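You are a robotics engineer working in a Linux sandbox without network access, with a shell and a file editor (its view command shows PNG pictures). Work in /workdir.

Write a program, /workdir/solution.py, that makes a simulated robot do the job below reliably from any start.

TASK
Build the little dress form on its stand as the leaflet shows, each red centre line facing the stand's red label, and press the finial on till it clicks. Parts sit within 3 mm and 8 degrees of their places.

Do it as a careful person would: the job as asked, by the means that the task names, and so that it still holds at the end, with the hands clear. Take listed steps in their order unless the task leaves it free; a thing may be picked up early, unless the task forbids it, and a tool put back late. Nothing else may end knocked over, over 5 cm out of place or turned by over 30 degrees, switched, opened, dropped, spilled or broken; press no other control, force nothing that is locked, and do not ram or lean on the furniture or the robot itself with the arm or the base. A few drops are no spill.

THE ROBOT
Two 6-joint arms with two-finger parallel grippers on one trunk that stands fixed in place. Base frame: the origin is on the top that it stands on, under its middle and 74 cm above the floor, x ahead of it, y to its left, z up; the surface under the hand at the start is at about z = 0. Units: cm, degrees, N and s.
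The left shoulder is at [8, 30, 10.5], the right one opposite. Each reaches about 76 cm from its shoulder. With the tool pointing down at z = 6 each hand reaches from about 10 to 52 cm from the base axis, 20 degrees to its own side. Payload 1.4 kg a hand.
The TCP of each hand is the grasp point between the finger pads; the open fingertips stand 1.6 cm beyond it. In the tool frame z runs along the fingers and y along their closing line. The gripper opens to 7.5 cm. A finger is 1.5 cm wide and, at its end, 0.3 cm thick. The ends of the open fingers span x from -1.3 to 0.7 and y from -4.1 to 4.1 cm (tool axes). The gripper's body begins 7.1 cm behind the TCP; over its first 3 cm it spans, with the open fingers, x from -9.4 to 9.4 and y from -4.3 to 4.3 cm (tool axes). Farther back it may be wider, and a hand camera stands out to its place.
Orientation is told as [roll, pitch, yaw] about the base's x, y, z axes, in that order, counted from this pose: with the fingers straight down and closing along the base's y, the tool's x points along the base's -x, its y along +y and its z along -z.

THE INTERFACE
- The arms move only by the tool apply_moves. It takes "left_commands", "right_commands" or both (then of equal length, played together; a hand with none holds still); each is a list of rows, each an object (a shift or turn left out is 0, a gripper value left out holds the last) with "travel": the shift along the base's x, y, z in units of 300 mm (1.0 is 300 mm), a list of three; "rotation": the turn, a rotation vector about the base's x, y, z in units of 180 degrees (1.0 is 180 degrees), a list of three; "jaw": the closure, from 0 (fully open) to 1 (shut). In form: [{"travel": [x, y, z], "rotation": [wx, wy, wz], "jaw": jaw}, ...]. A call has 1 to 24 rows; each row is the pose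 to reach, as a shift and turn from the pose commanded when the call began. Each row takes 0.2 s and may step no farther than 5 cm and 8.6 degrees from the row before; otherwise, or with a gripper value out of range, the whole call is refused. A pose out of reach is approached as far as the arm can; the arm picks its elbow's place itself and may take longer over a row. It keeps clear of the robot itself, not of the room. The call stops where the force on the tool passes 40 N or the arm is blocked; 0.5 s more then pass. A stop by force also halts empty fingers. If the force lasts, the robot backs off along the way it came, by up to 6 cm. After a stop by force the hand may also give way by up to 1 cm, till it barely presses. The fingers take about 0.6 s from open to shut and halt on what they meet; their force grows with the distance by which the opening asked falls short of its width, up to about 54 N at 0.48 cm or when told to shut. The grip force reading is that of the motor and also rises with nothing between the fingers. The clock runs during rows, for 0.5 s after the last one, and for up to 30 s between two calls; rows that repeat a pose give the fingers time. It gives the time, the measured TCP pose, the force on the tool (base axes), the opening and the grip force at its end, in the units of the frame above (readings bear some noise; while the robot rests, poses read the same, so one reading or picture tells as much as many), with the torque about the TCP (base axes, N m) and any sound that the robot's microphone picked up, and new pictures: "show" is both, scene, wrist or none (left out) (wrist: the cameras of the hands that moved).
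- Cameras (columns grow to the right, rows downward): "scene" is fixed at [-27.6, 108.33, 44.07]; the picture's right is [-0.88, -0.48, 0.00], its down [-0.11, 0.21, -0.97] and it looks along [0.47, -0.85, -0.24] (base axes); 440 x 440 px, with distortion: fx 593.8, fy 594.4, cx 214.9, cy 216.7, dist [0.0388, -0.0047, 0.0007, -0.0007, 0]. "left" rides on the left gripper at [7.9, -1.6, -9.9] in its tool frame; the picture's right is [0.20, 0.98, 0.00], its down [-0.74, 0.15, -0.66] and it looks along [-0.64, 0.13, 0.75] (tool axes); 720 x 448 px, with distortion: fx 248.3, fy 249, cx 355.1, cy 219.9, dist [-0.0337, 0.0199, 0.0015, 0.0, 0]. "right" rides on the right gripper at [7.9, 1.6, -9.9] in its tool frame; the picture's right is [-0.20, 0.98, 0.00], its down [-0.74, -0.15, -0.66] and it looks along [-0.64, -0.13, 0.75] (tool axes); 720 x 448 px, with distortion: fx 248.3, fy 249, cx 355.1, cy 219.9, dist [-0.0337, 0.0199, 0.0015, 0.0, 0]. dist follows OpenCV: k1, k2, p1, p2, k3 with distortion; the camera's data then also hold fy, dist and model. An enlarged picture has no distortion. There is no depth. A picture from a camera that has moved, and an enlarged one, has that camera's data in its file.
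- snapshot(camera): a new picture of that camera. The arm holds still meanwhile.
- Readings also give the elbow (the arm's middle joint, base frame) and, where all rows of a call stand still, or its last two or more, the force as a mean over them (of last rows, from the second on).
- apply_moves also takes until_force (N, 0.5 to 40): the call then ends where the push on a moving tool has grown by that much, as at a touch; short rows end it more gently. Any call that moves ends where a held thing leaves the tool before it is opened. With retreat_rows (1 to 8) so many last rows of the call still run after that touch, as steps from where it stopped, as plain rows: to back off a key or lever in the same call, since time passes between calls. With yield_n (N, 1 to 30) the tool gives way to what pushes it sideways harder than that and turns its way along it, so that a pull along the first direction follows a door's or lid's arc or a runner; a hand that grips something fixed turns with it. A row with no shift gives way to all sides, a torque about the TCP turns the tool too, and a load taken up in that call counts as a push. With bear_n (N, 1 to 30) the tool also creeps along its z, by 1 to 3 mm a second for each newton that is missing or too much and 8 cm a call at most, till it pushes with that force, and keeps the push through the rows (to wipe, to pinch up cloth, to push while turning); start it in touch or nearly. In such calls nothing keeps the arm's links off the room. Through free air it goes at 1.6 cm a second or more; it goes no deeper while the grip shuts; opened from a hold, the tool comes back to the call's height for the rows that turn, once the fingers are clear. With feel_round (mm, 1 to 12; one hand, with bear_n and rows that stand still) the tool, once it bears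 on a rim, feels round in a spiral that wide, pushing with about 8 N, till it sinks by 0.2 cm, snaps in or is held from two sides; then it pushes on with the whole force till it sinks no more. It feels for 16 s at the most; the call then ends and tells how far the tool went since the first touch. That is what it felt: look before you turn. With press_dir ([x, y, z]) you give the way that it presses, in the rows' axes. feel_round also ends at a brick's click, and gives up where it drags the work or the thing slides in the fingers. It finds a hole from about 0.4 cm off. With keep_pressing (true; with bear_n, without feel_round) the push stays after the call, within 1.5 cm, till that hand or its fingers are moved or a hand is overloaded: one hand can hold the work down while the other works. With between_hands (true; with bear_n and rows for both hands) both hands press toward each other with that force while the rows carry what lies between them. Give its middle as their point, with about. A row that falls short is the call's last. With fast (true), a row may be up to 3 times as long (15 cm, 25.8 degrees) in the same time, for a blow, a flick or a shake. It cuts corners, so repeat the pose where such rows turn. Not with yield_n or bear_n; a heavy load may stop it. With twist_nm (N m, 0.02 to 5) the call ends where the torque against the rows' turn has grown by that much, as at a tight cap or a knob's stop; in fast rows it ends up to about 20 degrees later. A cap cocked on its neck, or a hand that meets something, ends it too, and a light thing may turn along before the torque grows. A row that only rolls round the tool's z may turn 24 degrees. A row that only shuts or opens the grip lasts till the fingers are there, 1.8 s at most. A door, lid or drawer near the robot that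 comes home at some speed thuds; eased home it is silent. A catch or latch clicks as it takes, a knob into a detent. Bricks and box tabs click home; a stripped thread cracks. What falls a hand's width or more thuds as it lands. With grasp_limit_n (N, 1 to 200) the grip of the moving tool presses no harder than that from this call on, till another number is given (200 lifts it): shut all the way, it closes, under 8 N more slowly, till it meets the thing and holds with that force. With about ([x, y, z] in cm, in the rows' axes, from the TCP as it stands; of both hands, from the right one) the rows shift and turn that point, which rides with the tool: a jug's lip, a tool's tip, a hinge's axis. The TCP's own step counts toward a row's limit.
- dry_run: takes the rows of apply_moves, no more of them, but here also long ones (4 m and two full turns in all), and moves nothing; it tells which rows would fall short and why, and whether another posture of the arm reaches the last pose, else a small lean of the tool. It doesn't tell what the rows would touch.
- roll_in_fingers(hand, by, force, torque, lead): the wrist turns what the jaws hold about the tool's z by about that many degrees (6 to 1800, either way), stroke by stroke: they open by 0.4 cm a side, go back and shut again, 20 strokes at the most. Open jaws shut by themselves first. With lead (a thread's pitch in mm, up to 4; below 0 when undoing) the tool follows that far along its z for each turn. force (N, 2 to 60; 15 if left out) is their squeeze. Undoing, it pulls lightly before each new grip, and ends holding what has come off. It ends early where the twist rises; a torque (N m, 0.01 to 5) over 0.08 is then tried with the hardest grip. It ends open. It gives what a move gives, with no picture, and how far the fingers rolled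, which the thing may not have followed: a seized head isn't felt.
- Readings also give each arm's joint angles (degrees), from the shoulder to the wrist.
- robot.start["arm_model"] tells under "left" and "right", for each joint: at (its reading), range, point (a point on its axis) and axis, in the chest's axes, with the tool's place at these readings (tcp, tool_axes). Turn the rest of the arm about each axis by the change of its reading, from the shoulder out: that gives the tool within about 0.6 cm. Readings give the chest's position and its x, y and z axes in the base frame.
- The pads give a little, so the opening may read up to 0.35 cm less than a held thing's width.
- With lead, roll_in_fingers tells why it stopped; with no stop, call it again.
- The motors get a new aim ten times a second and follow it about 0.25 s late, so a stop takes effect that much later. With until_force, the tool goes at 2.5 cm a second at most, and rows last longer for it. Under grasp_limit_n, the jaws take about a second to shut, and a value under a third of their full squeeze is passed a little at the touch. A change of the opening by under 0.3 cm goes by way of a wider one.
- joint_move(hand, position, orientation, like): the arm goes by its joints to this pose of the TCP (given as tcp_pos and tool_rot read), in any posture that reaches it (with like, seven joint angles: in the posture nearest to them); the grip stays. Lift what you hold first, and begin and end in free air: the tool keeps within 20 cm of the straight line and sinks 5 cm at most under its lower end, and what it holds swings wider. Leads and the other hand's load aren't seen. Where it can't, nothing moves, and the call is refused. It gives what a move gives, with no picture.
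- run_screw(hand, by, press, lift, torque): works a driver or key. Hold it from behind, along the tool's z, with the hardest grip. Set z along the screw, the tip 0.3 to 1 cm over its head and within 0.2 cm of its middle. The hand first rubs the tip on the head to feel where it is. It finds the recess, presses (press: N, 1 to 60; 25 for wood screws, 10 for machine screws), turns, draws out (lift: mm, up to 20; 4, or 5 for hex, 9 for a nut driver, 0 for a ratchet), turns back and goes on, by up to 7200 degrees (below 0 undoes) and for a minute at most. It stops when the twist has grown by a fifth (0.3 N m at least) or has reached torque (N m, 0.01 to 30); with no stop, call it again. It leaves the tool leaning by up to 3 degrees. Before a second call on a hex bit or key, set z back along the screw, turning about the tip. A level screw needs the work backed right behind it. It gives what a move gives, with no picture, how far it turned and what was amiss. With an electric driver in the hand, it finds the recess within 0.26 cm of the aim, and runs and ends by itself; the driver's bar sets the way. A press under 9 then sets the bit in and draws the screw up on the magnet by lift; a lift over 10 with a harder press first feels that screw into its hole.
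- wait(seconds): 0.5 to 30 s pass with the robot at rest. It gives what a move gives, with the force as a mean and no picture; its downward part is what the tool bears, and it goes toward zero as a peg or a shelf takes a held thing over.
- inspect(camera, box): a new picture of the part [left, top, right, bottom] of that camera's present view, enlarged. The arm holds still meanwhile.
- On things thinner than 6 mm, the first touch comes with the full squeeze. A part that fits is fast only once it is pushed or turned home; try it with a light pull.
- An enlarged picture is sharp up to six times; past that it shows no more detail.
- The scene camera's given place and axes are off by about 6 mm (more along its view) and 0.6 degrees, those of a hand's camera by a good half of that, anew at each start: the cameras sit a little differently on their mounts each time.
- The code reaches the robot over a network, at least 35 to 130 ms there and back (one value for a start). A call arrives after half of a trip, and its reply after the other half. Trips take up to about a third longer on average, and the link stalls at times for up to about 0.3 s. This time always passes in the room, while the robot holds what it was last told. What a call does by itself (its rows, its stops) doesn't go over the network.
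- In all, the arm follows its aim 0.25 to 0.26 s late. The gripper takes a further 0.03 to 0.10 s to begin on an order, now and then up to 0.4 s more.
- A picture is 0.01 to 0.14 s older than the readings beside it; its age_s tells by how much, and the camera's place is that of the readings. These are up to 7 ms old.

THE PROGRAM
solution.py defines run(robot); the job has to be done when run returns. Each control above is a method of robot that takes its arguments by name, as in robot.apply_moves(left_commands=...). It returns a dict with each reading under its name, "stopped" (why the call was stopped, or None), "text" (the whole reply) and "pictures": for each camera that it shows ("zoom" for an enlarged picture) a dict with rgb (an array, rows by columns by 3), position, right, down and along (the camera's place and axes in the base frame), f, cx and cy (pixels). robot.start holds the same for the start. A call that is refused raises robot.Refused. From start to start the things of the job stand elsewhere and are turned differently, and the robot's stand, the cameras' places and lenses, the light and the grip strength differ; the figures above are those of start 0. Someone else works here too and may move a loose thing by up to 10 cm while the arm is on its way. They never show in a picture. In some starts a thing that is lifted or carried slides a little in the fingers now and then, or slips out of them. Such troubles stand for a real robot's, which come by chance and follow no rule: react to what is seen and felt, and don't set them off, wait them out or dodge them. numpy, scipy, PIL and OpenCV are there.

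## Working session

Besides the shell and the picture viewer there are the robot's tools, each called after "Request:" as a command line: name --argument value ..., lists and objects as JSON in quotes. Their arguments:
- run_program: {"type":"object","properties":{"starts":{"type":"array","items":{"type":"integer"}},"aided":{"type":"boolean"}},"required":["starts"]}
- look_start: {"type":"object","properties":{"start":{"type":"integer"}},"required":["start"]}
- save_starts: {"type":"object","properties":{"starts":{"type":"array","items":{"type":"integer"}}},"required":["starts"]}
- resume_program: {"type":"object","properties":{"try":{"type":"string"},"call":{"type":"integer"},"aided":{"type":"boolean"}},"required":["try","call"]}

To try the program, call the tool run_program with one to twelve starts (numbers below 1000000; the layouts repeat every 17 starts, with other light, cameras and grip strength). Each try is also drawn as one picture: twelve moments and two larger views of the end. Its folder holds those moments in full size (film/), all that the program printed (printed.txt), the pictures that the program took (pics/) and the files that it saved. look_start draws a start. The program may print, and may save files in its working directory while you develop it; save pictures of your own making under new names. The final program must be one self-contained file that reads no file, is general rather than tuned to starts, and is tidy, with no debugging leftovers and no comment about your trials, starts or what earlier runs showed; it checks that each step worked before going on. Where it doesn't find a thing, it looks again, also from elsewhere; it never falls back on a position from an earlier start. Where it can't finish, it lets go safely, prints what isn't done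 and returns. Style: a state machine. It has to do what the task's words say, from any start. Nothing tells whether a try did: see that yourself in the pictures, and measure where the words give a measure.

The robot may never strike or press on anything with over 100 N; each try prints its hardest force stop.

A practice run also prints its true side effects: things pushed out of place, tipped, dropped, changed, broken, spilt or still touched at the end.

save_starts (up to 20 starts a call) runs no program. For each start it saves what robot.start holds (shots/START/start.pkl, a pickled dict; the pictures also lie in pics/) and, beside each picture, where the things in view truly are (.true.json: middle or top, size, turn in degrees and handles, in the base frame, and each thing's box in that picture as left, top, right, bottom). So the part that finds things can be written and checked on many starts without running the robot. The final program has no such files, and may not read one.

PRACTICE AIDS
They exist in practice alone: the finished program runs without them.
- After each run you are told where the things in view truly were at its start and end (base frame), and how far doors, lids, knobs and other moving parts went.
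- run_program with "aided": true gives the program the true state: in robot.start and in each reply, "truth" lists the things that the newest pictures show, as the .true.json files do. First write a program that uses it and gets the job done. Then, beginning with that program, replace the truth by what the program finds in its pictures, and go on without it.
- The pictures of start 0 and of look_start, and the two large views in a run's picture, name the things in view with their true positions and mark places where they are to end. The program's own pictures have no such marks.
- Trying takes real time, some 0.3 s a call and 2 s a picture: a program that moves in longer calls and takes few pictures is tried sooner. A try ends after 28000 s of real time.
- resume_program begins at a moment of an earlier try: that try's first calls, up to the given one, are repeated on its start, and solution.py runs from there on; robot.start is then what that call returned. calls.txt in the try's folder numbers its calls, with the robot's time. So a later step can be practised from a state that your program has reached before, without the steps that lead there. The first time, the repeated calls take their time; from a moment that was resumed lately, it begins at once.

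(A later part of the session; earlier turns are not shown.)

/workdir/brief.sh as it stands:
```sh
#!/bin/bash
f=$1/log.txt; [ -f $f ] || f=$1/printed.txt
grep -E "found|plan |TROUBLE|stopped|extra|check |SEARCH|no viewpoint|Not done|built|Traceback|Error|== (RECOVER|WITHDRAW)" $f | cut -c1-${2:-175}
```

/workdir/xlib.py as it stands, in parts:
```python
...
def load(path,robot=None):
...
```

```bash
cd /workdir; cat > /tmp/c.py <<'F'
import pickle,sys,numpy as np
C=pickle.load(open(sys.argv[1]+'/calls.pkl','rb')); a,b=map(int,sys.argv[2:4]); h=sys.argv[4]
for n,name,k,rep,t in C:
    if a<=n<=b:
        rows=k.get(h+'_commands'); 
        print(n,name,len(rows) if rows else '',{x:v for x,v in k.items() if 'commands' not in x}, (np.round(np.array(rows[-1].get('travel',[0,0,0]))*30,2),rows[-1].get('jaw')) if rows else '',rep.get('clock'),rep.get(h+'_tcp_pos'),rep.get(h+'_tool_rot'),rep.get(h+'_force'),rep.get(h+'_wrist_torque'),rep.get(h+'_finger_gap'),rep.get(h+'_grasp_force'))
F
python /tmp/c.py runs/030_start306 268 305 left | cut -c1-260; for s in 215 300 301 302 303 304 305; do echo "#### $s"; grep -E "TROUBLE|stopped|extra|== SEARCH|no viewpoint|Not done|Traceback|Error|== (RECOVER)" runs/030_start$s/log.txt | cut -c1-170; done; grep -h "plan bust" runs/0{2,3}*/{log,printed}.txt 2>/dev/null| grep FINAL | awk '{print $6,$7,$8,$9,$10,$11}' | sort | uniq -c
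```

```text
268 inspect  {'camera': 'left', 'box': [270, 0, 510, 149]}  None None None None None None None
269 apply_moves 3 {'until_force': 20} (array([-0.09,  0.25, -2.49]), None) 426.0 [34.3, 24.37, 10.89] [4.5, -50.1, -19.8] [-0.5, 0.0, 0.6] [0.02, 0.01, -0.02] 3.08 0.1
270 apply_moves 1 {'until_force': 20} (array([ 0.04, -0.11, -0.13]), None) 427.0 [34.45, 24.29, 10.71] [4.5, -50.1, -19.6] [0.9, 0.6, -0.2] [-0.04, 0.01, 0.01] 3.08 0.0
271 apply_moves 1 {'until_force': 20} (array([-0.11, -0.03,  0.05]), None) 427.8 [34.36, 24.29, 10.69] [4.5, -50.1, -19.6] [-0.7, -0.1, -0.3] [0.0, -0.02, -0.03] 3.08 0.0
272 apply_moves 2 {'until_force': 20} (array([-0.04, -0.04, -1.13]), None) 428.8 [34.22, 24.28, 9.79] [4.4, -49.6, -19.1] [1.7, -0.5, 0.9] [0.04, 0.06, 0.01] 3.08 0.1
273 apply_moves 1 {'until_force': 20} (array([ 0.1 , -0.03, -0.23]), None) 429.6 [34.27, 24.17, 9.48] [4.4, -49.6, -19.5] [-1.0, 1.1, 0.7] [0.02, 0.02, -0.01] 3.08 0.0
274 apply_moves 1 {'until_force': 20} (array([0.05, 0.08, 0.08]), None) 430.4 [34.42, 24.29, 9.41] [4.5, -50.2, -19.4] [0.4, -0.4, 0.5] [0.04, 0.05, 0.02] 3.08 0.1
275 apply_moves 1 {'until_force': 20} (array([-0.1 , -0.04,  0.15]), None) 431.2 [34.35, 24.24, 9.38] [4.4, -50.1, -19.6] [-0.2, -0.5, -0.5] [-0.03, 0.0, 0.02] 3.08 0.1
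276 apply_moves 3 {} (array([0, 0, 0]), 1.0) 432.7 [34.71, 24.15, 10.0] [4.8, -51.5, -20.1] [-0.2, -0.2, 0.3] [-0.02, -0.03, 0.05] 0.81 54.0
277 apply_moves 4 {} (array([0.04, 0.01, 3.5 ]), None) 434.1 [34.02, 24.21, 12.3] [4.1, -48.8, -19.7] [-1.3, 1.0, -1.3] [-0.01, -0.07, -0.01] 0.92 0.0
278 apply_moves 21 {} (array([ -2.09, -25.94,  18.09]), None) 435.2 [34.06, 24.24, 12.28] [4.2, -48.9, -19.6] [-0.8, -0.5, 0.3] [-0.02, -0.02, -0.05] 0.0 41.6
279 apply_moves 5 {} (array([0.03, 0.01, 3.  ]), None) 436.9 [34.02, 24.25, 15.25] [4.1, -48.7, -19.6] [0.6, 0.0, -1.3] [0.0, -0.02, 0.0] 0.0 42.0
280 apply_moves 1 {} (array([0., 0., 0.]), None) 437.7 [34.02, 24.25, 15.25] [4.1, -48.7, -19.6] [-0.4, 0.1, 0.1] [0.04, -0.03, -0.02] 0.0 42.1
281 apply_moves  {}  438.5 [34.02, 24.25, 15.25] [4.1, -48.7, -19.6] [0.8, 0.0, -0.6] [0.01, -0.03, -0.02] 0.0 41.5
282 apply_moves 14 {} (array([0.17, 3.89, 1.6 ]), None) 442.1 [34.32, 28.11, 16.99] [1.1, -4.6, -63.3] [-1.3, 0.5, -0.6] [0.01, -0.01, 0.02] 0.0 41.1
283 wait  {'seconds': 0.5}  443.2 [34.32, 28.11, 16.99] [1.1, -4.6, -63.3] [-0.6, 0.3, -1.0] [-0.03, -0.01, 0.02] 0.0 41.5
284 snapshot  {'camera': 'left'}  None None None None None None None
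285 apply_moves 20 {} (array([-8.4 , -7.7 , -0.01]), None) 448.1 [25.9, 20.49, 16.96] [1.3, -20.2, 36.0] [0.4, -0.4, 0.3] [-0.02, 0.02, -0.03] 0.0 41.7
286 wait  {'seconds': 0.5}  449.2 [25.9, 20.49, 16.96] [1.3, -20.2, 36.0] [0.2, -0.8, 0.3] [-0.02, 0.0, -0.04] 0.0 41.5
287 snapshot  {'camera': 'left'}  None None None None None None None
288 apply_moves 10 {} (array([ 0.1 ,  7.95, -0.1 ]), None) 452.1 [25.85, 28.5, 16.77] [1.8, -5.1, -3.5] [1.4, 0.7, 0.0] [-0.02, -0.07, 0.02] 0.0 41.7
289 wait  {'seconds': 0.5}  453.2 [25.88, 28.51, 16.76] [1.7, -5.2, -3.3] [-0.9, 0.4, -0.3] [0.02, -0.03, 0.02] 0.0 41.1
290 snapshot  {'camera': 'left'}  None None None None None None None
291 apply_moves 3 {} (array([0, 0, 0]), 0.592) 456.3 [25.88, 28.52, 16.77] [1.7, -5.2, -3.3] [-1.0, -0.2, -1.5] [-0.02, -0.02, -0.01] 3.09 0.1
292 apply_moves 11 {} (array([ 8.53, -4.13, -3.77]), None) 459.2 [34.55, 24.42, 13.11] [4.3, -50.0, -19.8] [0.3, -1.0, 1.1] [-0.01, 0.06, 0.02] 3.09 0.0
293 wait  {'seconds': 0.5}  460.3 [34.55, 24.43, 13.11] [4.3, -49.9, -19.8] [0.6, -0.1, 0.7] [0.02, -0.02, 0.03] 3.09 0.1
294 snapshot  {'camera': 'left'}  None None None None None None None
295 inspect  {'camera': 'left', 'box': [262, 0, 503, 149]}  None None None None None None None
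296 apply_moves 3 {'until_force': 20} (array([-0.19, -0.05, -2.35]), None) 462.4 [34.33, 24.34, 10.93] [4.8, -50.2, -20.3] [0.2, -0.5, 0.3] [0.02, 0.05, -0.03] 3.09 0.1
297 apply_moves 1 {'until_force': 20} (array([ 0.03,  0.04, -0.17]), None) 463.3 [34.36, 24.35, 10.78] [4.3, -50.4, -19.1] [0.3, -0.4, 0.3] [0.03, 0.0, 0.0] 3.09 0.1
298 apply_moves 3 {'until_force': 20} (array([-0.01,  0.03, -1.21]), None) 464.5 [34.32, 24.28, 9.52] [4.1, -49.9, -19.1] [1.2, 1.1, 0.3] [0.05, 0.01, -0.02] 3.09 0.0
299 apply_moves 1 {'until_force': 20} (array([0.03, 0.1 , 0.05]), None) 465.3 [34.31, 24.37, 9.46] [4.3, -50.1, -19.1] [-0.7, 0.0, 0.2] [0.0, 0.02, 0.03] 3.09 0.0
300 apply_moves 1 {'until_force': 20} (array([0.04, 0.01, 0.11]), None) 466.1 [34.32, 24.32, 9.47] [4.4, -50.1, -19.4] [1.5, 0.3, -1.0] [-0.03, -0.02, -0.07] 3.09 0.1
301 apply_moves 1 {'until_force': 20} (array([0.03, 0.06, 0.1 ]), None) 466.9 [34.32, 24.44, 9.45] [4.4, -50.1, -19.3] [0.1, -0.2, -0.3] [-0.03, -0.02, 0.04] 3.09 0.1
302 apply_moves 3 {} (array([0, 0, 0]), 1.0) 468.3 [34.42, 24.48, 9.67] [4.5, -50.3, -19.2] [-0.3, 1.3, -0.3] [-0.01, -0.03, -0.01] 0.81 53.5
303 apply_moves 4 {} (array([0.04, 0.01, 3.49]), None) 469.7 [34.13, 24.63, 12.36] [4.1, -48.7, -18.9] [-0.8, -0.2, -2.1] [-0.01, -0.04, 0.0] 0.81 53.9
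304 apply_moves 22 {} (array([ -2.2 , -26.37,  18.02]), None) 472.3 [35.7, 21.44, 22.98] [5.3, -49.5, -29.4] [0.3, 0.3, -0.5] [-0.01, 0.01, 0.0] 0.0 42.2
305 apply_moves 6 {} (array([0.03, 0.01, 3.  ]), None) 474.1 [35.61, 21.29, 25.94] [5.2, -49.6, -29.6] [-1.4, 0.8, -1.8] [0.02, -0.01, 0.01] 0.0 41.7
#### 215
== SEARCH second arm call 90 clock 238.7 real 485 cpu 116
TROUBLE Trouble('the second arm has slid in the fingers')
== RECOVER second arm call 557 clock 907.0 real 1645 cpu 203
   [751] extra {'heard': 'snap'}
#### 300
   [699] extra {'heard': 'snap'}
#### 301
   [601] extra {'right hand out of reach, approached as far as the arm can': "row 3 (row 3: the arm would meet the robot's body; short by 0.7 cm and 0.0 degrees)"}
   [602] extra {'right hand out of reach, approached as far as the arm can': "row 1 (row 1: the arm would meet the robot's body; short by 0.5 cm and 0.0 degrees)"}
   [603] extra {'right hand out of reach, approached as far as the arm can': "row 1 (row 1: the arm would meet the robot's body; short by 0.3 cm and 0.0 degrees)"}
   [604] extra {'right hand out of reach, approached as far as the arm can': "row 2 (row 2: the arm would meet the robot's body; short by 0.6 cm and 0.0 degrees)"}
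   [605] extra {'right hand out of reach, approached as far as the arm can': "row 1 (row 1: the arm would meet the robot's body; short by 0.5 cm and 0.0 degrees)"}
   [606] extra {'right hand out of reach, approached as far as the arm can': "row 1 (row 1: the arm would meet the robot's body; short by 0.5 cm and 0.0 degrees)"}
   [607] extra {'right hand out of reach, approached as far as the arm can': "row 1 (row 1: the arm would meet the robot's body; short by 0.4 cm and 0.0 degrees)"}
   [608] extra {'right hand out of reach, approached as far as the arm can': "row 1 (row 1: the arm would meet the robot's body; short by 0.5 cm and 0.0 degrees)"}
TROUBLE Trouble('the fingers missed the finial')
== RECOVER finial call 609 clock 853.8 real 1517 cpu 127
   [651] extra {'heard': 'snap'}
#### 302
== SEARCH first arm call 97 clock 185.5 real 349 cpu 54
== SEARCH cage call 296 clock 459.1 real 742 cpu 79
   [797] extra {'heard': 'snap'}
#### 303
== SEARCH second arm call 457 clock 729.8 real 1334 cpu 161
TROUBLE Trouble('the fingers missed the neck')
== RECOVER neck call 603 clock 986.4 real 1763 cpu 208
   [740] extra {'heard': 'snap'}
#### 304
TROUBLE Trouble('the part has left the fingers')
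== RECOVER second arm call 87 clock 164.4 real 326 cpu 49
   [88] extra {'stopped in row 2 (left hand)': 'the held thing left the tool; the commanded pose is now the measured one'}
   [88] stopped: stopped in row 2 (left hand): the held thing left the tool; the commanded pose is now the measured one
== SEARCH second arm call 88 clock 165.4 real 327 cpu 49
   [689] extra {'heard': 'snap'}
#### 305
   [629] extra {'heard': 'snap'}
      1 yaw 0 tilt 45 w 0.9
      4 yaw 0 tilt 50 w 0.9
      2 yaw 0 tilt 55 w 0.9
      3 yaw 0 tilt 60 w 0.9
      1 yaw 180 tilt 50 w 0.9
      2 yaw 90 tilt 40 w 1.3
      2 yaw 90 tilt 45 w 1.3
      7 yaw 90 tilt 50 w 1.3
      3 yaw 90 tilt 55 w 1.3
      5 yaw 90 tilt 60 w 1.3
```

```bash
cd /workdir; for d in runs/0{1,2,3}*; do f=$d/log.txt; [ -f $f ] || f=$d/printed.txt; [ -f $f ] || continue; n=$(grep -c "left the fingers" $f); m=$(grep -c "has slid" $f); l=$(grep -c "^== FETCH" $f); echo "$d fetches $l drops $n slid $m"; done | awk '$3>5 || $5>0'; for d in runs/0{1,2,3}*; do f=$d/log.txt; [ -f $f ] || f=$d/printed.txt; [ -f $f ] || continue; grep -q "left the fingers" $f && { echo "## $d"; grep -B3 -A9 "TROUBLE.*left the fingers" $f | grep -E "^== (PRESENT|SET_DOWN|FETCH|LINE|ENTER|SEAT|RECOVER)|stopped:|found" | cut -c1-140; }; done
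```

```text
runs/019_start20 fetches 15 drops 0 slid 0
runs/020_start22 fetches 9 drops 0 slid 0
runs/021_start22 fetches 8 drops 0 slid 0
runs/022_start27 fetches 17 drops 0 slid 2
runs/022_start29 fetches 20 drops 1 slid 0
runs/025_start34 fetches 12 drops 1 slid 0
runs/025_start35 fetches 15 drops 0 slid 1
runs/025_start43 fetches 16 drops 0 slid 0
runs/026_start42 fetches 16 drops 0 slid 0
runs/026_start53 fetches 13 drops 0 slid 0
runs/026_start55 fetches 12 drops 0 slid 0
runs/026_start58 fetches 15 drops 1 slid 0
runs/026_start66 fetches 16 drops 0 slid 0
runs/026_start67 fetches 14 drops 0 slid 0
runs/029_start200 fetches 23 drops 2 slid 0
runs/029_start201 fetches 14 drops 0 slid 0
runs/029_start207 fetches 14 drops 0 slid 0
runs/029_start209 fetches 18 drops 0 slid 0
runs/029_start210 fetches 15 drops 0 slid 0
runs/029_start214 fetches 14 drops 0 slid 0
runs/029_start216 fetches 17 drops 0 slid 0
runs/030_start215 fetches 17 drops 0 slid 1
runs/030_start300 fetches 15 drops 0 slid 0
runs/030_start301 fetches 15 drops 0 slid 0
runs/030_start302 fetches 34 drops 0 slid 0
runs/030_start303 fetches 17 drops 0 slid 0
runs/030_start304 fetches 15 drops 1 slid 0
runs/030_start305 fetches 15 drops 0 slid 0
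runs/030_start306 fetches 7 drops 2 slid 0
## runs/022_start29
== SET_DOWN first arm call 504 clock 901.1 real 1442 cpu 418
   [505] stopped: stopped in row 20 (right hand): the held thing left the tool; the commanded pose is now the measured one
== RECOVER first arm call 505 clock 906.5 real 1450 cpu 419
   found first arm arm [ 15.71 -14.77   1.74] yaw 39.0 lean 90.4 TRUE d[-0.15 -0.02  0.08] yaw 118 tilt 91 (own yaw 39)
== FETCH first arm call 517 clock 923.3 real 1476 cpu 425
## runs/025_start34
== PRESENT finial call 546 clock 778.8 real 1428 cpu 138
   [547] stopped: stopped in row 21 (right hand): the held thing left the tool; the commanded pose is now the measured one
== RECOVER finial call 547 clock 784.1 real 1437 cpu 138
   found finial finial [ 49.57 -17.73   1.53] yaw -162.8 lean 80.8 TRUE d[ 0.13 -0.15  0.1 ] yaw -132 tilt 82 (own yaw -163)
== FETCH finial call 559 clock 810.1 real 1488 cpu 152
## runs/026_start58
== RECOVER hip call 235 clock 414.9 real 718 cpu 85
   [236] stopped: stopped in row 3 (right hand): the held thing left the tool; the commanded pose is now the measured one
   found hip hip [ 40.61 -20.01   0.6 ] yaw -92.3 lean 0.8 TRUE d[ 0.03  0.05 -0.  ] yaw -93 tilt 0 (own yaw -93)
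== FETCH hip call 247 clock 432.3 real 743 cpu 88
## runs/029_start200
== PRESENT plate call 645 clock 916.1 real 1646 cpu 166
   [646] stopped: stopped in row 18 (right hand): the held thing left the tool; the commanded pose is now the measured one
== RECOVER plate call 646 clock 921.1 real 1653 cpu 167
   found plate plate [40.79 -8.5   0.6 ] yaw -6.8 lean 0.4 TRUE d[ 0.02 -0.02  0.  ] yaw 24 tilt 0 (own yaw -7)
== FETCH plate call 658 clock 942.0 real 1684 cpu 171
== PRESENT plate call 674 clock 974.5 real 1733 cpu 181
   [675] stopped: stopped in row 18 (right hand): the held thing left the tool; the commanded pose is now the measured one
== RECOVER plate call 675 clock 982.4 real 1748 cpu 185
   found plate plate [ 40.78 -11.68   0.59] yaw -0.1 lean 0.5 TRUE d[ 0.02  0.   -0.01] yaw 8 tilt 0 (own yaw 0)
== FETCH plate call 686 clock 999.4 real 1773 cpu 187
## runs/030_start304
== SET_DOWN second arm call 86 clock 158.9 real 318 cpu 49
== RECOVER second arm call 87 clock 164.4 real 326 cpu 49
   [88] stopped: stopped in row 2 (left hand): the held thing left the tool; the commanded pose is now the measured one
   found second arm arm [21.87 22.75  0.65] yaw 80.2 lean 0.7 TRUE d[0.05 0.06 0.04] yaw 80 tilt 0 (own yaw 80)
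== FETCH plate call 99 clock 180.3 real 348 cpu 51
## runs/030_start306
== PRESENT bust call 277 clock 434.1 real 784 cpu 90
   [278] stopped: stopped in row 1 (left hand): the held thing left the tool; the commanded pose is now the measured one
== RECOVER bust call 278 clock 435.2 real 787 cpu 91
   found bust bust [34.96 24.03  0.58] yaw -15.0 lean 0.4 TRUE d[ 0.06 -0.09 -0.02] yaw -15 tilt 0 (own yaw -15)
== FETCH bust call 290 clock 453.2 real 812 cpu 93
== PRESENT bust call 303 clock 469.7 real 833 cpu 94
   [304] stopped: stopped in row 8 (left hand): the held thing left the tool; the commanded pose is now the measured one
== RECOVER bust call 304 clock 472.3 real 837 cpu 94
   found bust bust [34.65 19.5   4.87] yaw -4.1 lean 114.9 TRUE d[-0.    0.27  0.91] yaw -9 tilt 115 (own yaw -4)
```

```bash
cd /workdir; cat src/c_shape.py; cat t44.py; cat fake.py | head -80; ls t4*.py t3*.py; head -5 t3[0-9].py t4[0-3].py | cut -c1-200
```

```text
# ---------------------------------------------------------------- shapes

CLOTH, WOOD, METAL, DARK, RED, BLACK, SHINY = range(7)
STEP = 0.12


def along_line(a, b):
    n = max(1, int(round(np.linalg.norm(np.subtract(b, a)) / STEP)))
    return np.array(a, float) + np.outer((np.arange(n) + 0.5) / n, np.subtract(b, a))


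class Creases:
    """Sharp edges: points, tangents and the normals of the two faces that meet there."""

    def __init__(self, points, tangents, first, second, paint):
        self.points, self.paint = points, paint
        self.tangents, self.first, self.second = (np.broadcast_to(v, points.shape) for v in (tangents, first, second))

    def outline(self, eye):
        ray = unit(self.points - eye)
        a, b = -(self.first * ray).sum(1), -(self.second * ray).sum(1)
        seen = np.maximum(a, b) > 0.06
        N = unit(np.cross(self.tangents[seen], ray[seen]))
        N *= np.where((N * (self.first + self.second)[seen]).sum(1) < 0, -1, 1)[:, None]
        return self.points[seen], N, np.minimum(a, b)[seen] < 0.06


def joined(creases):
    return Creases(*(np.concatenate([getattr(c, name) for c in creases])
                     for name in ('points', 'tangents', 'first', 'second')), creases[0].paint)


class Block:
    """A convex solid."""

    def __init__(self, corners, paint, drawn=None):
        corners = np.array(corners, float)
        hull = ConvexHull(corners)
        self.planes = np.unique(hull.equations.round(5), axis=0)
        self.paint = paint
        creases, skin = [], [corners]
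        for i, j in ((i, j) for i, near in enumerate(hull.neighbors) for j in near if i < j):
            a, b = corners[np.intersect1d(hull.simplices[i], hull.simplices[j])]
            points = along_line(a, b)
            skin.append(points[1::3])
            if hull.equations[i, :3] @ hull.equations[j, :3] < 0.9:
                points = points[drawn(points)] if drawn else points
                creases.append(Creases(points, unit(b - a), hull.equations[i, :3], hull.equations[j, :3], paint))
        self.edges = [joined(creases)]
        self.skin = np.concatenate(skin)

    def hides(self, P, eye):
        height = P @ self.planes[:, :3].T + self.planes[:, 3] + 0.02
        rate = (eye - P) @ self.planes[:, :3].T
        t = -height / np.where(np.abs(rate) < 1e-9, 1e-9, rate)
        return np.where(rate < 0, t, 0).max(1).clip(0) < np.where(rate >= 0, t, 1).min(1).clip(None, 1)

    def gap(self, P):
        return (P @ self.planes[:, :3].T + self.planes[:, 3]).max(1)


def box(half_x, half_y, low, high, paint, x=0.0, y=0.0):
    return Block(list(itertools.product((x - half_x, x + half_x), (y - half_y, y + half_y), (low, high))), paint)


def opening(half_x, half_y, z, facing, paint, x=0.0):
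    """The rim of a rectangular hole in a level face."""
    corners = np.array([[x - half_x, -half_y, z], [x + half_x, -half_y, z], [x + half_x, half_y, z], [x - half_x, half_y, z]])
    return joined([Creases(along_line(a, b), unit(b - a), facing * EZ, facing * EZ, paint)
                   for a, b in zip(corners, np.roll(corners, -1, 0))])


def oval(a, front, back, angles, power=2.0):
    c, s = np.cos(angles), np.sin(angles)
    return np.sign(c) * np.abs(c) ** (2 / power) * a, np.abs(s) ** (2 / power) * np.where(s < 0, -front, back)


def ring(row, facing, paint, power=2.0, wall=True):
    """The edge of a level oval face or hole, given like a row of a loft."""
    z, a, front, back, x = row
    fine = np.c_[(*oval(a, front, back, np.linspace(0, 2 * np.pi, 721), power), np.zeros(721))] + [x, 0, z]
    length = np.r_[0, np.cumsum(np.linalg.norm(np.diff(fine, axis=0), axis=1))]
    marks = np.linspace(0, length[-1], max(16, int(length[-1] / STEP)), endpoint=False)
    points = np.stack([np.interp(marks, length, column) for column in fine.T], 1)
    tangents = unit(np.roll(points, -1, 0) - np.roll(points, 1, 0))
    return Creases(points, tangents, facing * EZ, np.cross(tangents, EZ) if wall else facing * EZ, paint)


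def bore(radius, z, facing, paint):
    return ring((z, radius, radius, radius, 0), facing, paint, wall=False)


class Loft:
    """A solid through level ovals: rows of height, half width, depth to the front and to the back, and shift in x."""

    def __init__(self, rows, paint, power=2.0, rims=(True, True)):
        rows = np.array([list(row) + [0] * (5 - len(row)) for row in rows], float)
        self.rows, self.paint, self.power = rows, paint, power
        length = np.r_[0, np.cumsum(np.linalg.norm(np.diff(rows[:, :2], axis=0), axis=1))]
        count = max(4, int(length[-1] / STEP))
        z = np.interp((np.arange(count) + 0.5) / count * length[-1], length, rows[:, 0])
        self.mesh = self.girth(z[:, None], int(np.clip(rows[:, 1:4].max() * 24, 32, 96)))[:, :-1]
        self.normals = unit(np.cross(np.roll(self.mesh, -1, 1) - np.roll(self.mesh, 1, 1), np.gradient(self.mesh, axis=0)))
        self.offsets = (self.mesh * self.normals).sum(-1)
        ends = [ring(rows[0], -1, paint, power), ring(rows[-1], 1, paint, power)]
        self.edges = [self] + [end for end, drawn in zip(ends, rims) if drawn]
        self.skin = np.concatenate([self.mesh[2::4, ::4].reshape(-1, 3)] + [end.points[::3] for end in ends])
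        self.low, self.high = self.skin.min(0) - 0.05, self.skin.max(0) + 0.05

    def level(self, z):
        return [np.interp(z, self.rows[:, 0], column) for column in self.rows.T[1:]]

    def girth(self, z, count=48):
        a, front, back, x = self.level(z)
        u, v = oval(a, front, back, np.linspace(0, 2 * np.pi, count + 1), self.power)
        return np.stack([u + x, v, z + 0 * u], -1)

    def front_line(self):
        z = np.linspace(0.08, self.rows[-1, 0] - 0.08, 14)
        return np.c_[0 * z, 0.015 - self.level(z)[1], z]

    def outline(self, eye):
        facing = self.normals @ eye - self.offsets
        points, normals = [], []
        for axis in (0, 1):
            beyond = np.roll(facing, -1, axis)
            crossed = facing * beyond < 0
            if axis == 0:
                crossed[-1] = False
            t = (facing[crossed] / (facing - beyond)[crossed])[:, None]
            points.append(self.mesh[crossed] * (1 - t) + np.roll(self.mesh, -1, axis)[crossed] * t)
            normals.append(self.normals[crossed] * (1 - t) + np.roll(self.normals, -1, axis)[crossed] * t)
        points = np.concatenate(points)
        return points, unit(np.concatenate(normals)), np.ones(len(points), bool)

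    def gap(self, P):
        z = P[..., 2]
        a, front, back, x = self.level(z)
        u, v, b = np.abs(P[..., 0] - x), np.abs(P[..., 1]), np.where(P[..., 1] < 0, front, back)
        level = ((u / a) ** self.power + (v / b) ** self.power) ** (1 / self.power) + 1e-6
        aside = np.maximum(np.hypot(u, v) * (1 - 1 / level), (level - 1) * np.minimum(a, b))
        return np.maximum(aside, np.maximum(self.rows[0, 0] - z, z - self.rows[-1, 0]))

    def hides(self, P, eye):
        D = eye - P
        D = np.where(np.abs(D) < 1e-9, 1e-9, D)
        a, b = (self.low - P) / D, (self.high - P) / D
        enter, leave = np.minimum(a, b).max(1).clip(0), np.maximum(a, b).min(1).clip(None, 1)
        hidden = enter < leave
        t = enter[hidden, None] + (leave - enter)[hidden, None] * np.linspace(0.01, 0.99, 18) ** 1.4
        hidden[hidden] = (self.gap(P[hidden, None] + t[..., None] * D[hidden, None]) < -0.03).any(1)
        return hidden


class Wires:
    """Round rods along polylines, or with three half sizes for a radius, tapes."""

    def __init__(self, lines, radius, paint):
        pieces = [(a, b) for line in lines for a, b in zip(np.array(line, float), np.array(line, float)[1:])]
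        points = [along_line(a, b)[::2] for a, b in pieces]
        self.tangents = np.concatenate([np.tile(unit(b - a), (len(p), 1)) for (a, b), p in zip(pieces, points)])
        self.points, self.radius, self.paint = np.concatenate(points), np.array(radius), paint

    def outline(self, eye):
        N = unit(np.cross(self.tangents, self.points - eye))
        N, points = np.r_[N, -N], np.r_[self.points, self.points]
        return points + self.radius * (np.sign(N) if self.radius.ndim else N), N, np.ones(len(N), bool)


class CentreLine(Wires):
    """The red line down the front of a section, which stands out as a ridge."""
    CORNERS = 0.095 * np.array([EX, -EX, -EY])

    def __init__(self, body):
        super().__init__([body.front_line()], 0.0, RED)

    def outline(self, eye):
        points, normals, rim = super().outline(eye)
        return points + self.CORNERS[(normals @ self.CORNERS.T).argmax(1)], normals, rim


class Shape:
    """Solids that hide and collide, and further lines that only show."""

    def __init__(self, solids, lines=(), bulk=None):
        self.solids = list(solids)
        self.edges = [edge for solid in solids for edge in solid.edges] + list(lines)
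        self.bulk = list(bulk or solids)
        self.skin = np.concatenate([solid.skin for solid in self.bulk])
        self.middle = (self.skin.min(0) + self.skin.max(0)) / 2
        self.radius = np.linalg.norm(self.skin - self.middle, axis=1).max()

    def hides(self, P, eye):
        hidden = np.zeros(len(P), bool)
        ray = unit(P - eye)
        near = np.linalg.norm(np.cross(self.middle - eye, ray), axis=1) < self.radius
        for solid in self.solids if near.any() else ():
            hidden[near] |= solid.hides(P[near], eye)
        return hidden

    def outline(self, eye):
        """Visible edge points, their normals across the line of sight, paint, and whether the shape ends there."""
        parts = [(*edge.outline(eye), edge.paint) for edge in self.edges]
        P, N, rim = (np.concatenate([part[i] for part in parts]) for i in range(3))
        paint = np.concatenate([np.full(len(part[0]), part[3]) for part in parts])
        seen = ~self.hides(P, eye)
        return P[seen], N[seen], paint[seen], rim[seen]

    def gap(self, P):
        return np.min([solid.gap(P) for solid in self.bulk], 0)

# can the planner take a part from places near the feet and the mast?
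__name__='x'
exec(open('t25.py').read())
name=sys.argv[1]; N=8
robot=Fake(8); job=Job(robot); JOB[0]=job; survey(job)
log=lambda *a:None
for a in job.rig.arms.values(): job.rig.park(a)
part=job.parts[name]; rng=np.random.default_rng(0)
for t in list(job.room.things):
    if t is not part and t.middle[0]<22: job.room.things.remove(t)
for x in (14,10,6,2,-2,-6):
    row=''
    for y in range(0,52,4):
        res=''
        for k in range(2):
            at=resting(job.room,part.kind,rz(rng.uniform(0,360)),np.array([[x,y,0.]]))[0]; part.pose=at; P=points_of(part)
            if np.linalg.norm(P[:,:2],axis=1).min()<5.2 or (np.abs(P[:,:2]-[6,30])<[3.7,10]).all(1).any(): res+=' '; continue
            ok=job.plan(name,4)
            if ok:
                arm=job.leg.arm; job.rig.update_room(); T=lifted(at@job.leg.grip,rise_over(part.kind,at))
                ok2=job.room.route(arm.hand,joints_for(arm.hand,arm.tool,9),joints_for(arm.hand,T),opening_for(job.leg.width)) is not None
            res+=(job.leg.arm.hand[0] if ok2 else '?') if ok else 'X'
        row+=res+'|'
    print('%3d'%x,row,flush=True)
exec(open('/workdir/dev.py').read())
import json
class Fake:
    """kinematic stand-in for planning tests"""
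    def __init__(self,n):
        st=pickle.load(open('/workdir/shots/%d/start.pkl'%n,'rb')); self.start=st; self.rd={k:v for k,v in st.items()}
        T={}
        for c in ['scene','left','right']:
            for t in json.load(open(f'/workdir/shots/{n}/pics/000_{c}.true.json'))['things']: T[(t['name'],tuple(t['centre']))]=t
        self.truth=list(T.values()); self.clock=0; self.n=0
    def apply_moves(self,**k):
        self.n+=1
        for h in HANDS:
            rows=k.get(h+'_commands')
            if not rows: continue
            T0=read_pose(self.rd,h); prev=np.zeros(6); assert len(rows)<=24
            for r in rows:
                d=np.r_[np.array(r.get('rotation',[0,0,0]))*np.pi,np.array(r.get('travel',[0,0,0]))*30]
                dd=apart(nudged(T0,d),nudged(T0,prev)); assert dd[0]<=5 and dd[1]<=8.6,dd; prev=d
                q=joints_for(h,nudged(T0,d),9)
                if joint_room(q)<0: print('   !! joint limit',q)
                if 'jaw' in r: self.rd[h+'_finger_gap']=7.5*(1-r['jaw'])
            T=nudged(T0,prev); self.rd[h+'_tcp_pos']=T[:3,3].tolist(); self.rd[h+'_tool_rot']=Rotation.from_matrix(T[:3,:3]@FINGERS_DOWN).as_euler('xyz',degrees=True).tolist()
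            self.clock+=.2*len(rows)+.5
        return dict(self.rd,stopped=None)
    def wait(self,seconds): self.n+=1; return dict(self.rd,stopped=None)
    def snapshot(self,camera): self.n+=1; return dict(self.rd,stopped=None)
    class Refused(Exception): pass
t3.py
t30.py
t31.py
t32.py
t33.py
t34.py
t35.py
t36.py
t37.py
t38.py
t39.py
t4.py
t40.py
t41.py
t42.py
t43.py
t44.py
t45.py
==> t30.py <==
exec(open('dev.py').read())
rows=pickle.load(open('dryrows.pkl','rb'))
sk=gripper_shape('left',7.5).skin
print(len(sk))
for T,q,c,k,s in sorted(rows,key=lambda r:-r[2]):

==> t31.py <==
exec(open('dev.py').read())
from scipy.optimize import minimize
rows=pickle.load(open('dryrows.pkl','rb'))
sk=gripper_shape('left',7.5).skin[::3]
Y=np.array([r[4]>0 for r in rows]); S=np.array([carry(r[0],sk) for r in rows]).astype('f4'); Jn=np.array([forward('left',r[1])[1] for r in rows]).astype('f4')

==> t32.py <==
exec(open('viz.py').read())
job=load('runs/020_start22/state_0450_CHOOSE.pkl'); P=job.planner; JOB[0]=job
part=job.parts['first arm']
T=pose([35.6,-12,0])@inverse(job.room.board)@part.pose; pickle.dump({5:T},open('lying.pkl','wb'))
t=time.time(); job.plan('first arm',4); print(job.leg.grip, part.pose@job.leg.grip,time.time()-t)

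==> t33.py <==
import pickle,glob,numpy as np
for f in sorted(glob.glob('runs/*/calls.pkl')):
    try: C=pickle.load(open(f,'rb'))
    except Exception as e: print(f,e); continue
    for h in ('left','right'):

==> t34.py <==
exec(open('/workdir/viz.py').read())
f=sorted(glob.glob('runs/%s/finder*'%sys.argv[1]))[int(sys.argv[2])]
eyes,shots,cells=load(f)
print(show(eyes.room.board))
job=load(sorted(glob.glob('runs/%s/state_%s*'%(sys.argv[1],sys.argv[3])))[0])

==> t35.py <==
exec(open('/workdir/viz.py').read())
eyes,shots,cells=load('runs/022_start29/finder_0051.pkl')
ims=[]
for i,s in enumerate(shots):
    b=blueness(s.lens); m=board_marks(s.lens)

==> t36.py <==
exec(open('/workdir/dev.py').read())
import json
rows=[];ims=[]
for s in list(range(17))+list(range(100,140)):
    st=pickle.load(open(f'shots/{s}/start.pkl','rb'))

==> t37.py <==
exec(open('/workdir/dev.py').read())
src=open('t36.py').read(); src=src[src.index('import json'):src.index('R=np.array')]
src=src.replace("        ims.append(L.rgb)","""        a=Arm.__new__(Arm); a.hand=h; a.rig=type('R',(),dict(readings=st)); a.model=ArmModel(h,inverse(tool)@T); c=a.colour_cast(L); rows[-1].append(c[2]
exec(src); R=np.array(rows,float)
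print(np.percentile(R[:,-1]-R[:,4],[0,5,50,95,100]),np.nanpercentile(R[:,2]-R[:,-1],[0,5,50,95,100]),np.nanpercentile(R[:,6]-R[:,-1],[0,5,50,95,100]))

==> t38.py <==
src=open('/workdir/bench.py').read(); exec(src[:src.index("if __name__")])
ims=[]
for k in sys.argv[1:]:
    f=glob.glob('/workdir/bench/*%s*'%k)[0]; r=evaluate(f); im=show_case(None)
    cv2.putText(im,'%s %.2f %s'%(k,r[0],r[1]),(5,20),0,.6,(0,0,255),2)

==> t39.py <==
src=open('/workdir/bench.py').read(); exec(src[:src.index("if __name__")])
ims=[]
for k in sys.argv[1:]:
    f=glob.glob('/workdir/bench/*%s*'%k)[0]; r=evaluate(f); kind,s,trial,cams,others=LAST[0]
    th=trial[0]; th.pose=th.pose@pose(R=rz(-r[1][3]))

==> t40.py <==
src=open('/workdir/bench.py').read(); exec(src[:src.index("if __name__")])
rows=[]
for f in files('neck'):
    if 'seen' in f: continue
    r=evaluate(f); kind,s,trial,cams,others=LAST[0]; th=trial[0]

==> t41.py <==
src=open('/workdir/bench.py').read(); exec(src[:src.index("if __name__")])
_s=support
def support(thing,shots,others=()):
    r=_s(thing,shots,others); tr=trace_all([thing],shots,others,.1)
    print('   ',np.round(r,2),err(thing),[('%.1f/%d'%(t.support()[t.paint!=CLOTH].sum(),(t.paint!=CLOTH).sum())) for t in tr]); return r

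==> t42.py <==
src=open('/workdir/replay.py').read(); exec(src[:src.index("if __name__")])
PICS=False
for run in sys.argv[1:]:
    r=Replay('/workdir/runs/'+run,0,60,True)
    job0=load(sorted(glob.glob('/workdir/runs/%s/finder_*.pkl'%run))[0],r)[0]

==> t43.py <==
# where the scout would look after the waist went missing, and whether those views show the place it went to
exec(open('/workdir/fake.py').read())
exec(open('xlib.py').read()); PICS=False
robot=Fake(8); job=load('runs/025_start42/state_0215_SEARCH.pkl',robot); robot.rd.update(job.rig.readings); JOB[0]=job
def snap(self,picture=None):
```

```bash
cd /workdir; ./brief.sh runs/030_start302 150; echo; grep -B16 -A12 "missed the neck" runs/030_start303/log.txt | cut -c1-170;  grep -B12 -A22 "has slid" runs/030_start215/log.txt | cut -c1-170
```

```text
   found stand stand [31.92 -1.86  0.65] yaw -90.3 lean 0.4 TRUE d[0.03 0.03 0.03] yaw -90 tilt 0 (own yaw -90)
   found holder holder [46.   11.04  0.62] yaw 89.2 lean 0.7
   found hip hip [ 38.12 -36.62   0.45] yaw -11.5 lean 8.9 TRUE d[ 0.04 -0.08 -0.06] yaw -11 tilt 10 (own yaw -11)
   found waist waist [15.59 16.36  0.42] yaw -179.5 lean 6.5 TRUE d[ 0.05 -0.01 -0.  ] yaw -179 tilt 7 (own yaw -179)
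   found cage cage [37.37 26.72  0.59] yaw 67.8 lean 0.3 TRUE d[ 0.02  0.02 -0.01] yaw -112 tilt 0 (own yaw 68)
   found pole pole [46.01 11.06  0.58] yaw 89.9 lean 0.3 TRUE d[ 0.02  0.01 -0.02] yaw -90 tilt 0 (own yaw 90)
   found first arm arm [39.37 -2.73  0.59] yaw 170.7 lean 1.4 TRUE d[0.11 0.06 0.  ] yaw 171 tilt 0 (own yaw 171)
   found second arm arm [25.94  8.78  0.63] yaw -40.2 lean 1.2 TRUE d[ 0.06 -0.04  0.02] yaw -39 tilt 0 (own yaw -40)
   found neck neck [ 27.69 -11.61   0.58] yaw 141.0 lean 0.5 TRUE d[0.03 0.03 0.01] yaw 147 tilt 0 (own yaw 141)
   found finial finial [ 26.28 -23.83   0.68] yaw 0.0 lean 0.2 TRUE d[-0.01  0.01  0.09] yaw -86 tilt 0 (own yaw 0)
   found plate plate [21.94  0.69  0.61] yaw -7.0 lean 0.6 TRUE d[0.02 0.01 0.01] yaw 0 tilt 0 (own yaw -7)
   found bust bust [51.61 27.22  0.57] yaw -144.9 lean 0.6 TRUE d[ 0.07  0.05 -0.02] yaw -144 tilt 0 (own yaw -145)
   plan first arm -inf left grip yaw 180 tilt 15 w 2.7 stage [27.   18.15  0.6 ] yaw -120.0 lean 0.0
   plan first arm -inf left grip yaw 180 tilt 15 w 2.7 stage [27.   18.15  0.6 ] yaw -120.0 lean 0.0
   plan first arm -inf left grip yaw 180 tilt 15 w 2.7 stage [27.   18.15  0.6 ] yaw -120.0 lean 0.0
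   plan first arm -inf left grip yaw 180 tilt 15 w 2.7 stage [27.   18.15  0.6 ] yaw -120.0 lean 0.0
   plan first arm -inf left grip yaw 180 tilt 15 w 2.7 stage [27.   18.15  0.6 ] yaw -120.0 lean 0.0
   plan first arm -inf left grip yaw 180 tilt 20 w 2.7 stage [27.03 23.15  0.6 ] yaw -120.0 lean 0.0
   plan first arm -inf left grip yaw 180 tilt 30 w 2.7 stage [27.03 23.15  0.6 ] yaw -120.0 lean 0.0
   plan first arm -inf left grip yaw 0 tilt 25 w 2.7 stage [36.98 13.1   0.6 ] yaw -20.0 lean 0.0
   plan first arm -inf left grip yaw 180 tilt 25 w 2.7 stage [27.03 23.15  0.6 ] yaw -120.0 lean 0.0
   plan first arm -inf right grip yaw 0 tilt 5 w 2.7 stage [ 21.74 -31.82   0.6 ] yaw -80.0 lean 0.0
== SEARCH first arm call 97 clock 185.5 real 349 cpu 54
   found first arm arm [39.31 -2.74  0.66] yaw 136.4 lean 0.9 TRUE d[ 0.01 -0.13  0.06] yaw 171 tilt 0 (own yaw 137)
   plan first arm -inf left grip yaw 180 tilt 15 w 2.7 stage [27.   18.15  0.6 ] yaw -120.0 lean 0.0
   plan first arm -inf left grip yaw 180 tilt 15 w 2.7 stage [27.   18.15  0.6 ] yaw -120.0 lean 0.0
   plan first arm -inf left grip yaw 180 tilt 15 w 2.7 stage [27.   18.15  0.6 ] yaw -120.0 lean 0.0
   plan first arm -inf left grip yaw 180 tilt 15 w 2.7 stage [27.   18.15  0.6 ] yaw -120.0 lean 0.0
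   plan first arm -inf left grip yaw 180 tilt 20 w 2.7 stage [27.03 23.15  0.6 ] yaw -120.0 lean 0.0
   plan first arm -inf left grip yaw 180 tilt 15 w 2.7 stage [27.   18.15  0.6 ] yaw -120.0 lean 0.0
   plan first arm -inf left grip yaw 180 tilt 15 w 2.7 stage [27.   18.15  0.6 ] yaw -120.0 lean 0.0
   plan second arm -inf left grip yaw 0 tilt 25 w 2.7 stage [ 21.82 -16.82   0.6 ] yaw -20.0 lean 0.0
   plan neck -inf right grip yaw 180 tilt 0 w 2.6 stage [ 41.79 -21.93   0.6 ] yaw -120.0 lean 0.0
   plan plate -inf right grip yaw 75 tilt 10 w 3.0 stage [ 46.85 -11.95   0.6 ] yaw 0.0 lean 0.0
   plan pole 4 left grip yaw -90 tilt 20 w 0.9 FINAL [31.92 -1.85  2.04] yaw -0.3 lean 0.4
   check pole [ 0.02 -0.03  2.18] pole [32.03 -1.77  1.96] yaw -88.0 lean 0.1 TRUE d[ 0.12  0.1  -0.04] yaw -178 tilt 0 (own yaw -88)
   plan cage 4 left grip yaw 0 tilt 20 w 5.4 FINAL [32.02 -1.77  6.56] yaw -88.0 lean 0.1
== SEARCH cage call 296 clock 459.1 real 742 cpu 79
   found cage cage [29.74 26.52  0.63] yaw 61.2 lean 0.2 TRUE d[-0.01 -0.02  0.03] yaw -119 tilt 0 (own yaw 62)
   plan cage 4 left grip yaw 0 tilt 20 w 5.4 FINAL [32.02 -1.77  6.56] yaw -88.0 lean 0.1
   check cage [0.02 0.04 0.77] cage [31.94 -1.85  6.64] yaw -90.0 lean 0.4 TRUE d[0.03 0.02 0.04] yaw 90 tilt 0 (own yaw -90)
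   plan hip 4 right grip yaw 90 tilt 25 w 2.4 FINAL [31.92 -1.83  9.57] yaw -89.5 lean 0.2
   check hip [ 0.06 -0.03  0.34] hip [32.05 -1.97  9.52] yaw -90.3 lean 0.1 TRUE d[ 0.12 -0.09 -0.08] yaw -90 tilt 0 (own yaw -90)
   plan waist 4 left grip yaw 90 tilt 5 w 2.4 stage [22.03 23.18  0.6 ] yaw -100.0 lean 0.0
   plan waist 99 right grip yaw 180 tilt 35 w 1.2 FINAL [32.05 -1.96 15.15] yaw -90.3 lean 0.1
   check waist [ 0.04 -0.02  0.22] waist [31.85 -1.79 15.14] yaw -89.7 lean 0.1 TRUE d[-0.07  0.09 -0.06] yaw -90 tilt 0 (own yaw -89)
   plan bust 4 left grip yaw 90 tilt 60 w 1.3 FINAL [31.86 -1.78 18.36] yaw -89.7 lean 0.1
   check bust [ 0.07 -0.01  0.62] bust [31.94 -1.75 18.31] yaw -91.2 lean 0.2 TRUE d[-0.08  0.15 -0.08] yaw -91 tilt 0 (own yaw -91)
   plan first arm 4 right grip yaw 180 tilt 45 w 2.7 FINAL [31.8  -8.12 17.7 ] yaw -91.2 lean 0.2
   plan first arm 4 right grip yaw 180 tilt 45 w 2.7 FINAL [31.8  -8.12 17.7 ] yaw -91.2 lean 0.2
   check first arm [0.05 0.04 2.81] arm [31.79 -8.16 17.59] yaw -93.3 lean 2.4 TRUE d[ 0.04  0.09 -0.  ] yaw -91 tilt 3 (own yaw -93)
   plan second arm 4 right grip yaw 0 tilt 10 w 2.7 stage [ 21.82 -16.82   0.6 ] yaw 120.0 lean 0.0
   plan second arm 99 left grip yaw 180 tilt 45 w 2.7 FINAL [32.07  4.4  17.77] yaw 89.0 lean 0.8
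   check second arm [0.1  0.03 3.81] arm [32.05  4.31 17.72] yaw 92.0 lean 1.2 TRUE d[ 0.02 -0.06  0.03] yaw 90 tilt 1 (own yaw 92)
   plan neck 4 right grip yaw 135 tilt 40 w 2.7 FINAL [31.89 -1.93 25.58] yaw -91.5 lean 0.3
   check neck [ 0.03 -0.02  0.73] neck [31.89 -1.75 25.54] yaw -90.6 lean 0.4 TRUE d[-0.1   0.02 -0.03] yaw -90 tilt 0 (own yaw -90)
   plan plate 4 right grip yaw 30 tilt 45 w 3.0 FINAL [31.9  -1.75 27.95] yaw 14.4 lean 0.4
   check plate [0.05 0.07 0.55] plate [31.99 -1.78 28.01] yaw -90.4 lean 0.3 TRUE d[-0.01 -0.01  0.01] yaw 22 tilt 0 (own yaw -90)
   plan finial 4 right grip yaw 45 tilt 45 w 2.3 FINAL [31.94 -1.8  28.73] yaw 0.0 lean 0.2
   [797] extra {'heard': 'snap'}
   check finial [0.01 0.11 0.41] finial [31.88 -1.81 28.81] yaw -90.0 lean 0.1 TRUE d[-0.02 -0.03  0.02] yaw -86 tilt 0 (own yaw -90)
   check first arm [0.25 0.   4.35] arm [31.8  -7.64 17.64] yaw -91.2 lean 4.3 TRUE d[ 0.1   0.1  -0.04] yaw -91 tilt 5 (own yaw -91)
   check second arm [0.31 0.02 4.24] arm [32.11  4.07 17.66] yaw 89.8 lean 4.2 TRUE d[ 0.18 -0.04 -0.03] yaw 89 tilt 5 (own yaw 90)
== WITHDRAW finial call 813 clock 1146.4 real 1951 cpu 165
The form is built and the finial has clicked.

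   push 0.39 [-0.    0.14  0.24] [ 1.1 -0.4  0.5]
   push 0.05 [0.04 0.04 0.09] [-0.2 -0.1  0.1]
   push -0.15 [0.08 0.03 0.07] [ 1.7 -1.2  1.8]
      refit 0.76 #581 arm [31.79  9.24 17.78] yaw 88.7 lean 0.7 TRUE d[-0.02  0.04 -0.02] yaw 90 tilt 1 (own yaw 89)
   sight [0.03 0.05 0.89] base 0.78 [ 0.7 -0.3  0.7]
== RELEASE second arm call 581 clock 947.5 real 1710 cpu 201
   eased [0.09 0.02 0.07] [-2.   0.8 -1.3]
== CHECK second arm call 585 clock 954.3 real 1719 cpu 201
      refit 0.72 #587 arm [31.74  8.98 17.61] yaw 88.2 lean 4.8 TRUE d[ 0.06  0.02 -0.07] yaw 89 tilt 5 (own yaw 88)
   check second arm [0.11 0.06 5.01] arm [31.74  8.98 17.61] yaw 88.2 lean 4.8 TRUE d[ 0.06  0.02 -0.07] yaw 89 tilt 5 (own yaw 88)
== CHOOSE second arm call 587 clock 954.3 real 1723 cpu 202
   plan neck 4 left grip yaw 45 tilt 40 w 2.6 FINAL [31.61  3.11 25.55] yaw -90.9 lean 0.2
== FETCH neck call 587 clock 954.3 real 1725 cpu 204
      round neck 0.98
      refit 0.86 #594 neck [ 21.7  -26.9    0.57] yaw -119.7 lean 0.0 TRUE d[ 0.02 -0.06  0.01] yaw -121 tilt 0 (own yaw -120)
   at [ 0.09  0.08 -0.39] [-0.2 -0.9  0.1]
TROUBLE Trouble('the fingers missed the neck')
== RECOVER neck call 603 clock 986.4 real 1763 cpu 208
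== CHOOSE neck call 604 clock 987.5 real 1764 cpu 208
   plan neck 4 left grip yaw 30 tilt 40 w 2.7 FINAL [31.61  3.11 25.55] yaw -90.9 lean 0.2
== FETCH neck call 604 clock 987.5 real 1767 cpu 209
      round neck 0.98
      refit 0.85 #609 neck [ 21.69 -26.92   0.55] yaw -119.1 lean 0.1 TRUE d[ 0.01 -0.09 -0.02] yaw -121 tilt 0 (own yaw -119)
   at [ 0.06  0.01 -0.04] [ 0.7 -1.5  1.5]
   gap 2.65 2.666456211359412
== PRESENT neck call 619 clock 1005.6 real 1792 cpu 210
      refit 0.75 #628 neck [31.56  2.98 29.44] yaw -90.5 lean 1.1 TRUE d[ 0.05  0.05 -0.03] yaw -92 tilt 1 (own yaw -90)
   sight [0.13 3.9  0.93] base 0.70 [-0.2 -0.8 -0.1]
   slid 0.16 1.2
== CHOOSE first arm call 530 clock 860.3 real 1563 cpu 196
   plan second arm 4 left grip yaw -167 tilt 45 w 2.6 FINAL [31.69 14.18 17.74] yaw 90.4 lean 1.0
== FETCH second arm call 530 clock 860.3 real 1564 cpu 197
      round plate 0.71
      round second arm 0.87
      refit 0.77 #537 arm [49.2   1.35  0.61] yaw 93.2 lean 0.2 TRUE d[-0.03 -0.05  0.01] yaw 103 tilt 0 (own yaw 93)
   at [ 0.03 -0.06  0.11] [ 0.  -0.2 -1.4]
   gap 2.52 2.631949361720265
== PRESENT second arm call 547 clock 891.4 real 1609 cpu 199
      refit 0.69 #557 arm [31.87 14.36 21.56] yaw 105.3 lean 0.8 TRUE d[-0.05  0.09 -0.04] yaw 101 tilt 1 (own yaw 105)
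   sight [ 0.8   3.78 15.26] base 0.68 [-0.4  0.5 -0.6]
   slid 0.34 14.8
TROUBLE Trouble('the second arm has slid in the fingers')
== RECOVER second arm call 557 clock 907.0 real 1645 cpu 203
== CHOOSE second arm call 558 clock 909.8 real 1649 cpu 203
   plan second arm 4 left grip yaw 178 tilt 45 w 2.5 stage [ 26.86 -22.02   0.6 ] yaw 100.0 lean 0.0
== SET_DOWN second arm call 558 clock 909.8 real 1650 cpu 204
      refit 0.93 #565 arm [ 27.   -21.91   5.98] yaw 99.8 lean 0.8 TRUE d[ 0.01 -0.06 -0.03] yaw 95 tilt 1 (own yaw 99)
   slid 0.08 0.6
   down [-0.   -0.1  -0.06] [-0.4  0.2  0.3]
      refit 0.86 #572 arm [ 26.1  -22.23   0.59] yaw 89.2 lean 0.2 TRUE d[ 0.05 -0.04 -0.01] yaw 96 tilt 0 (own yaw 89)
== CHOOSE second arm call 572 clock 936.6 real 1701 cpu 208
   plan second arm 99 left grip yaw -167 tilt 45 w 2.6 FINAL [31.71 14.06 17.79] yaw 90.0 lean 1.5
== FETCH second arm call 572 clock 936.6 real 1702 cpu 208
      round second arm 0.99
      refit 0.80 #577 arm [ 26.11 -22.24   0.56] yaw 88.3 lean 0.2 TRUE d[ 0.06 -0.04 -0.04] yaw 96 tilt 0 (own yaw 88)
   at [-0.04 -0.03 -0.03] [-0.5 -0.5  1. ]
   gap 2.52 2.631949361720265
== PRESENT second arm call 586 clock 952.3 real 1723 cpu 209
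      refit 0.73 #597 arm [31.96 14.24 21.7 ] yaw 97.1 lean 2.4 TRUE d[-0.02 -0.05 -0.11] yaw 98 tilt 2 (own yaw 97)
   sight [0.53 3.9  7.43] base 0.69 [-0.8  0.4 -0.1]
   slid 0.16 7.1
== LINE_UP second arm call 597 clock 973.1 real 1766 cpu 215
   settle [-0.01  0.11  1.49] [-2.2 -1.2 -3. ]
   settle [-0.07 -0.    1.53] [-1.4  0.7 -1.4]
```

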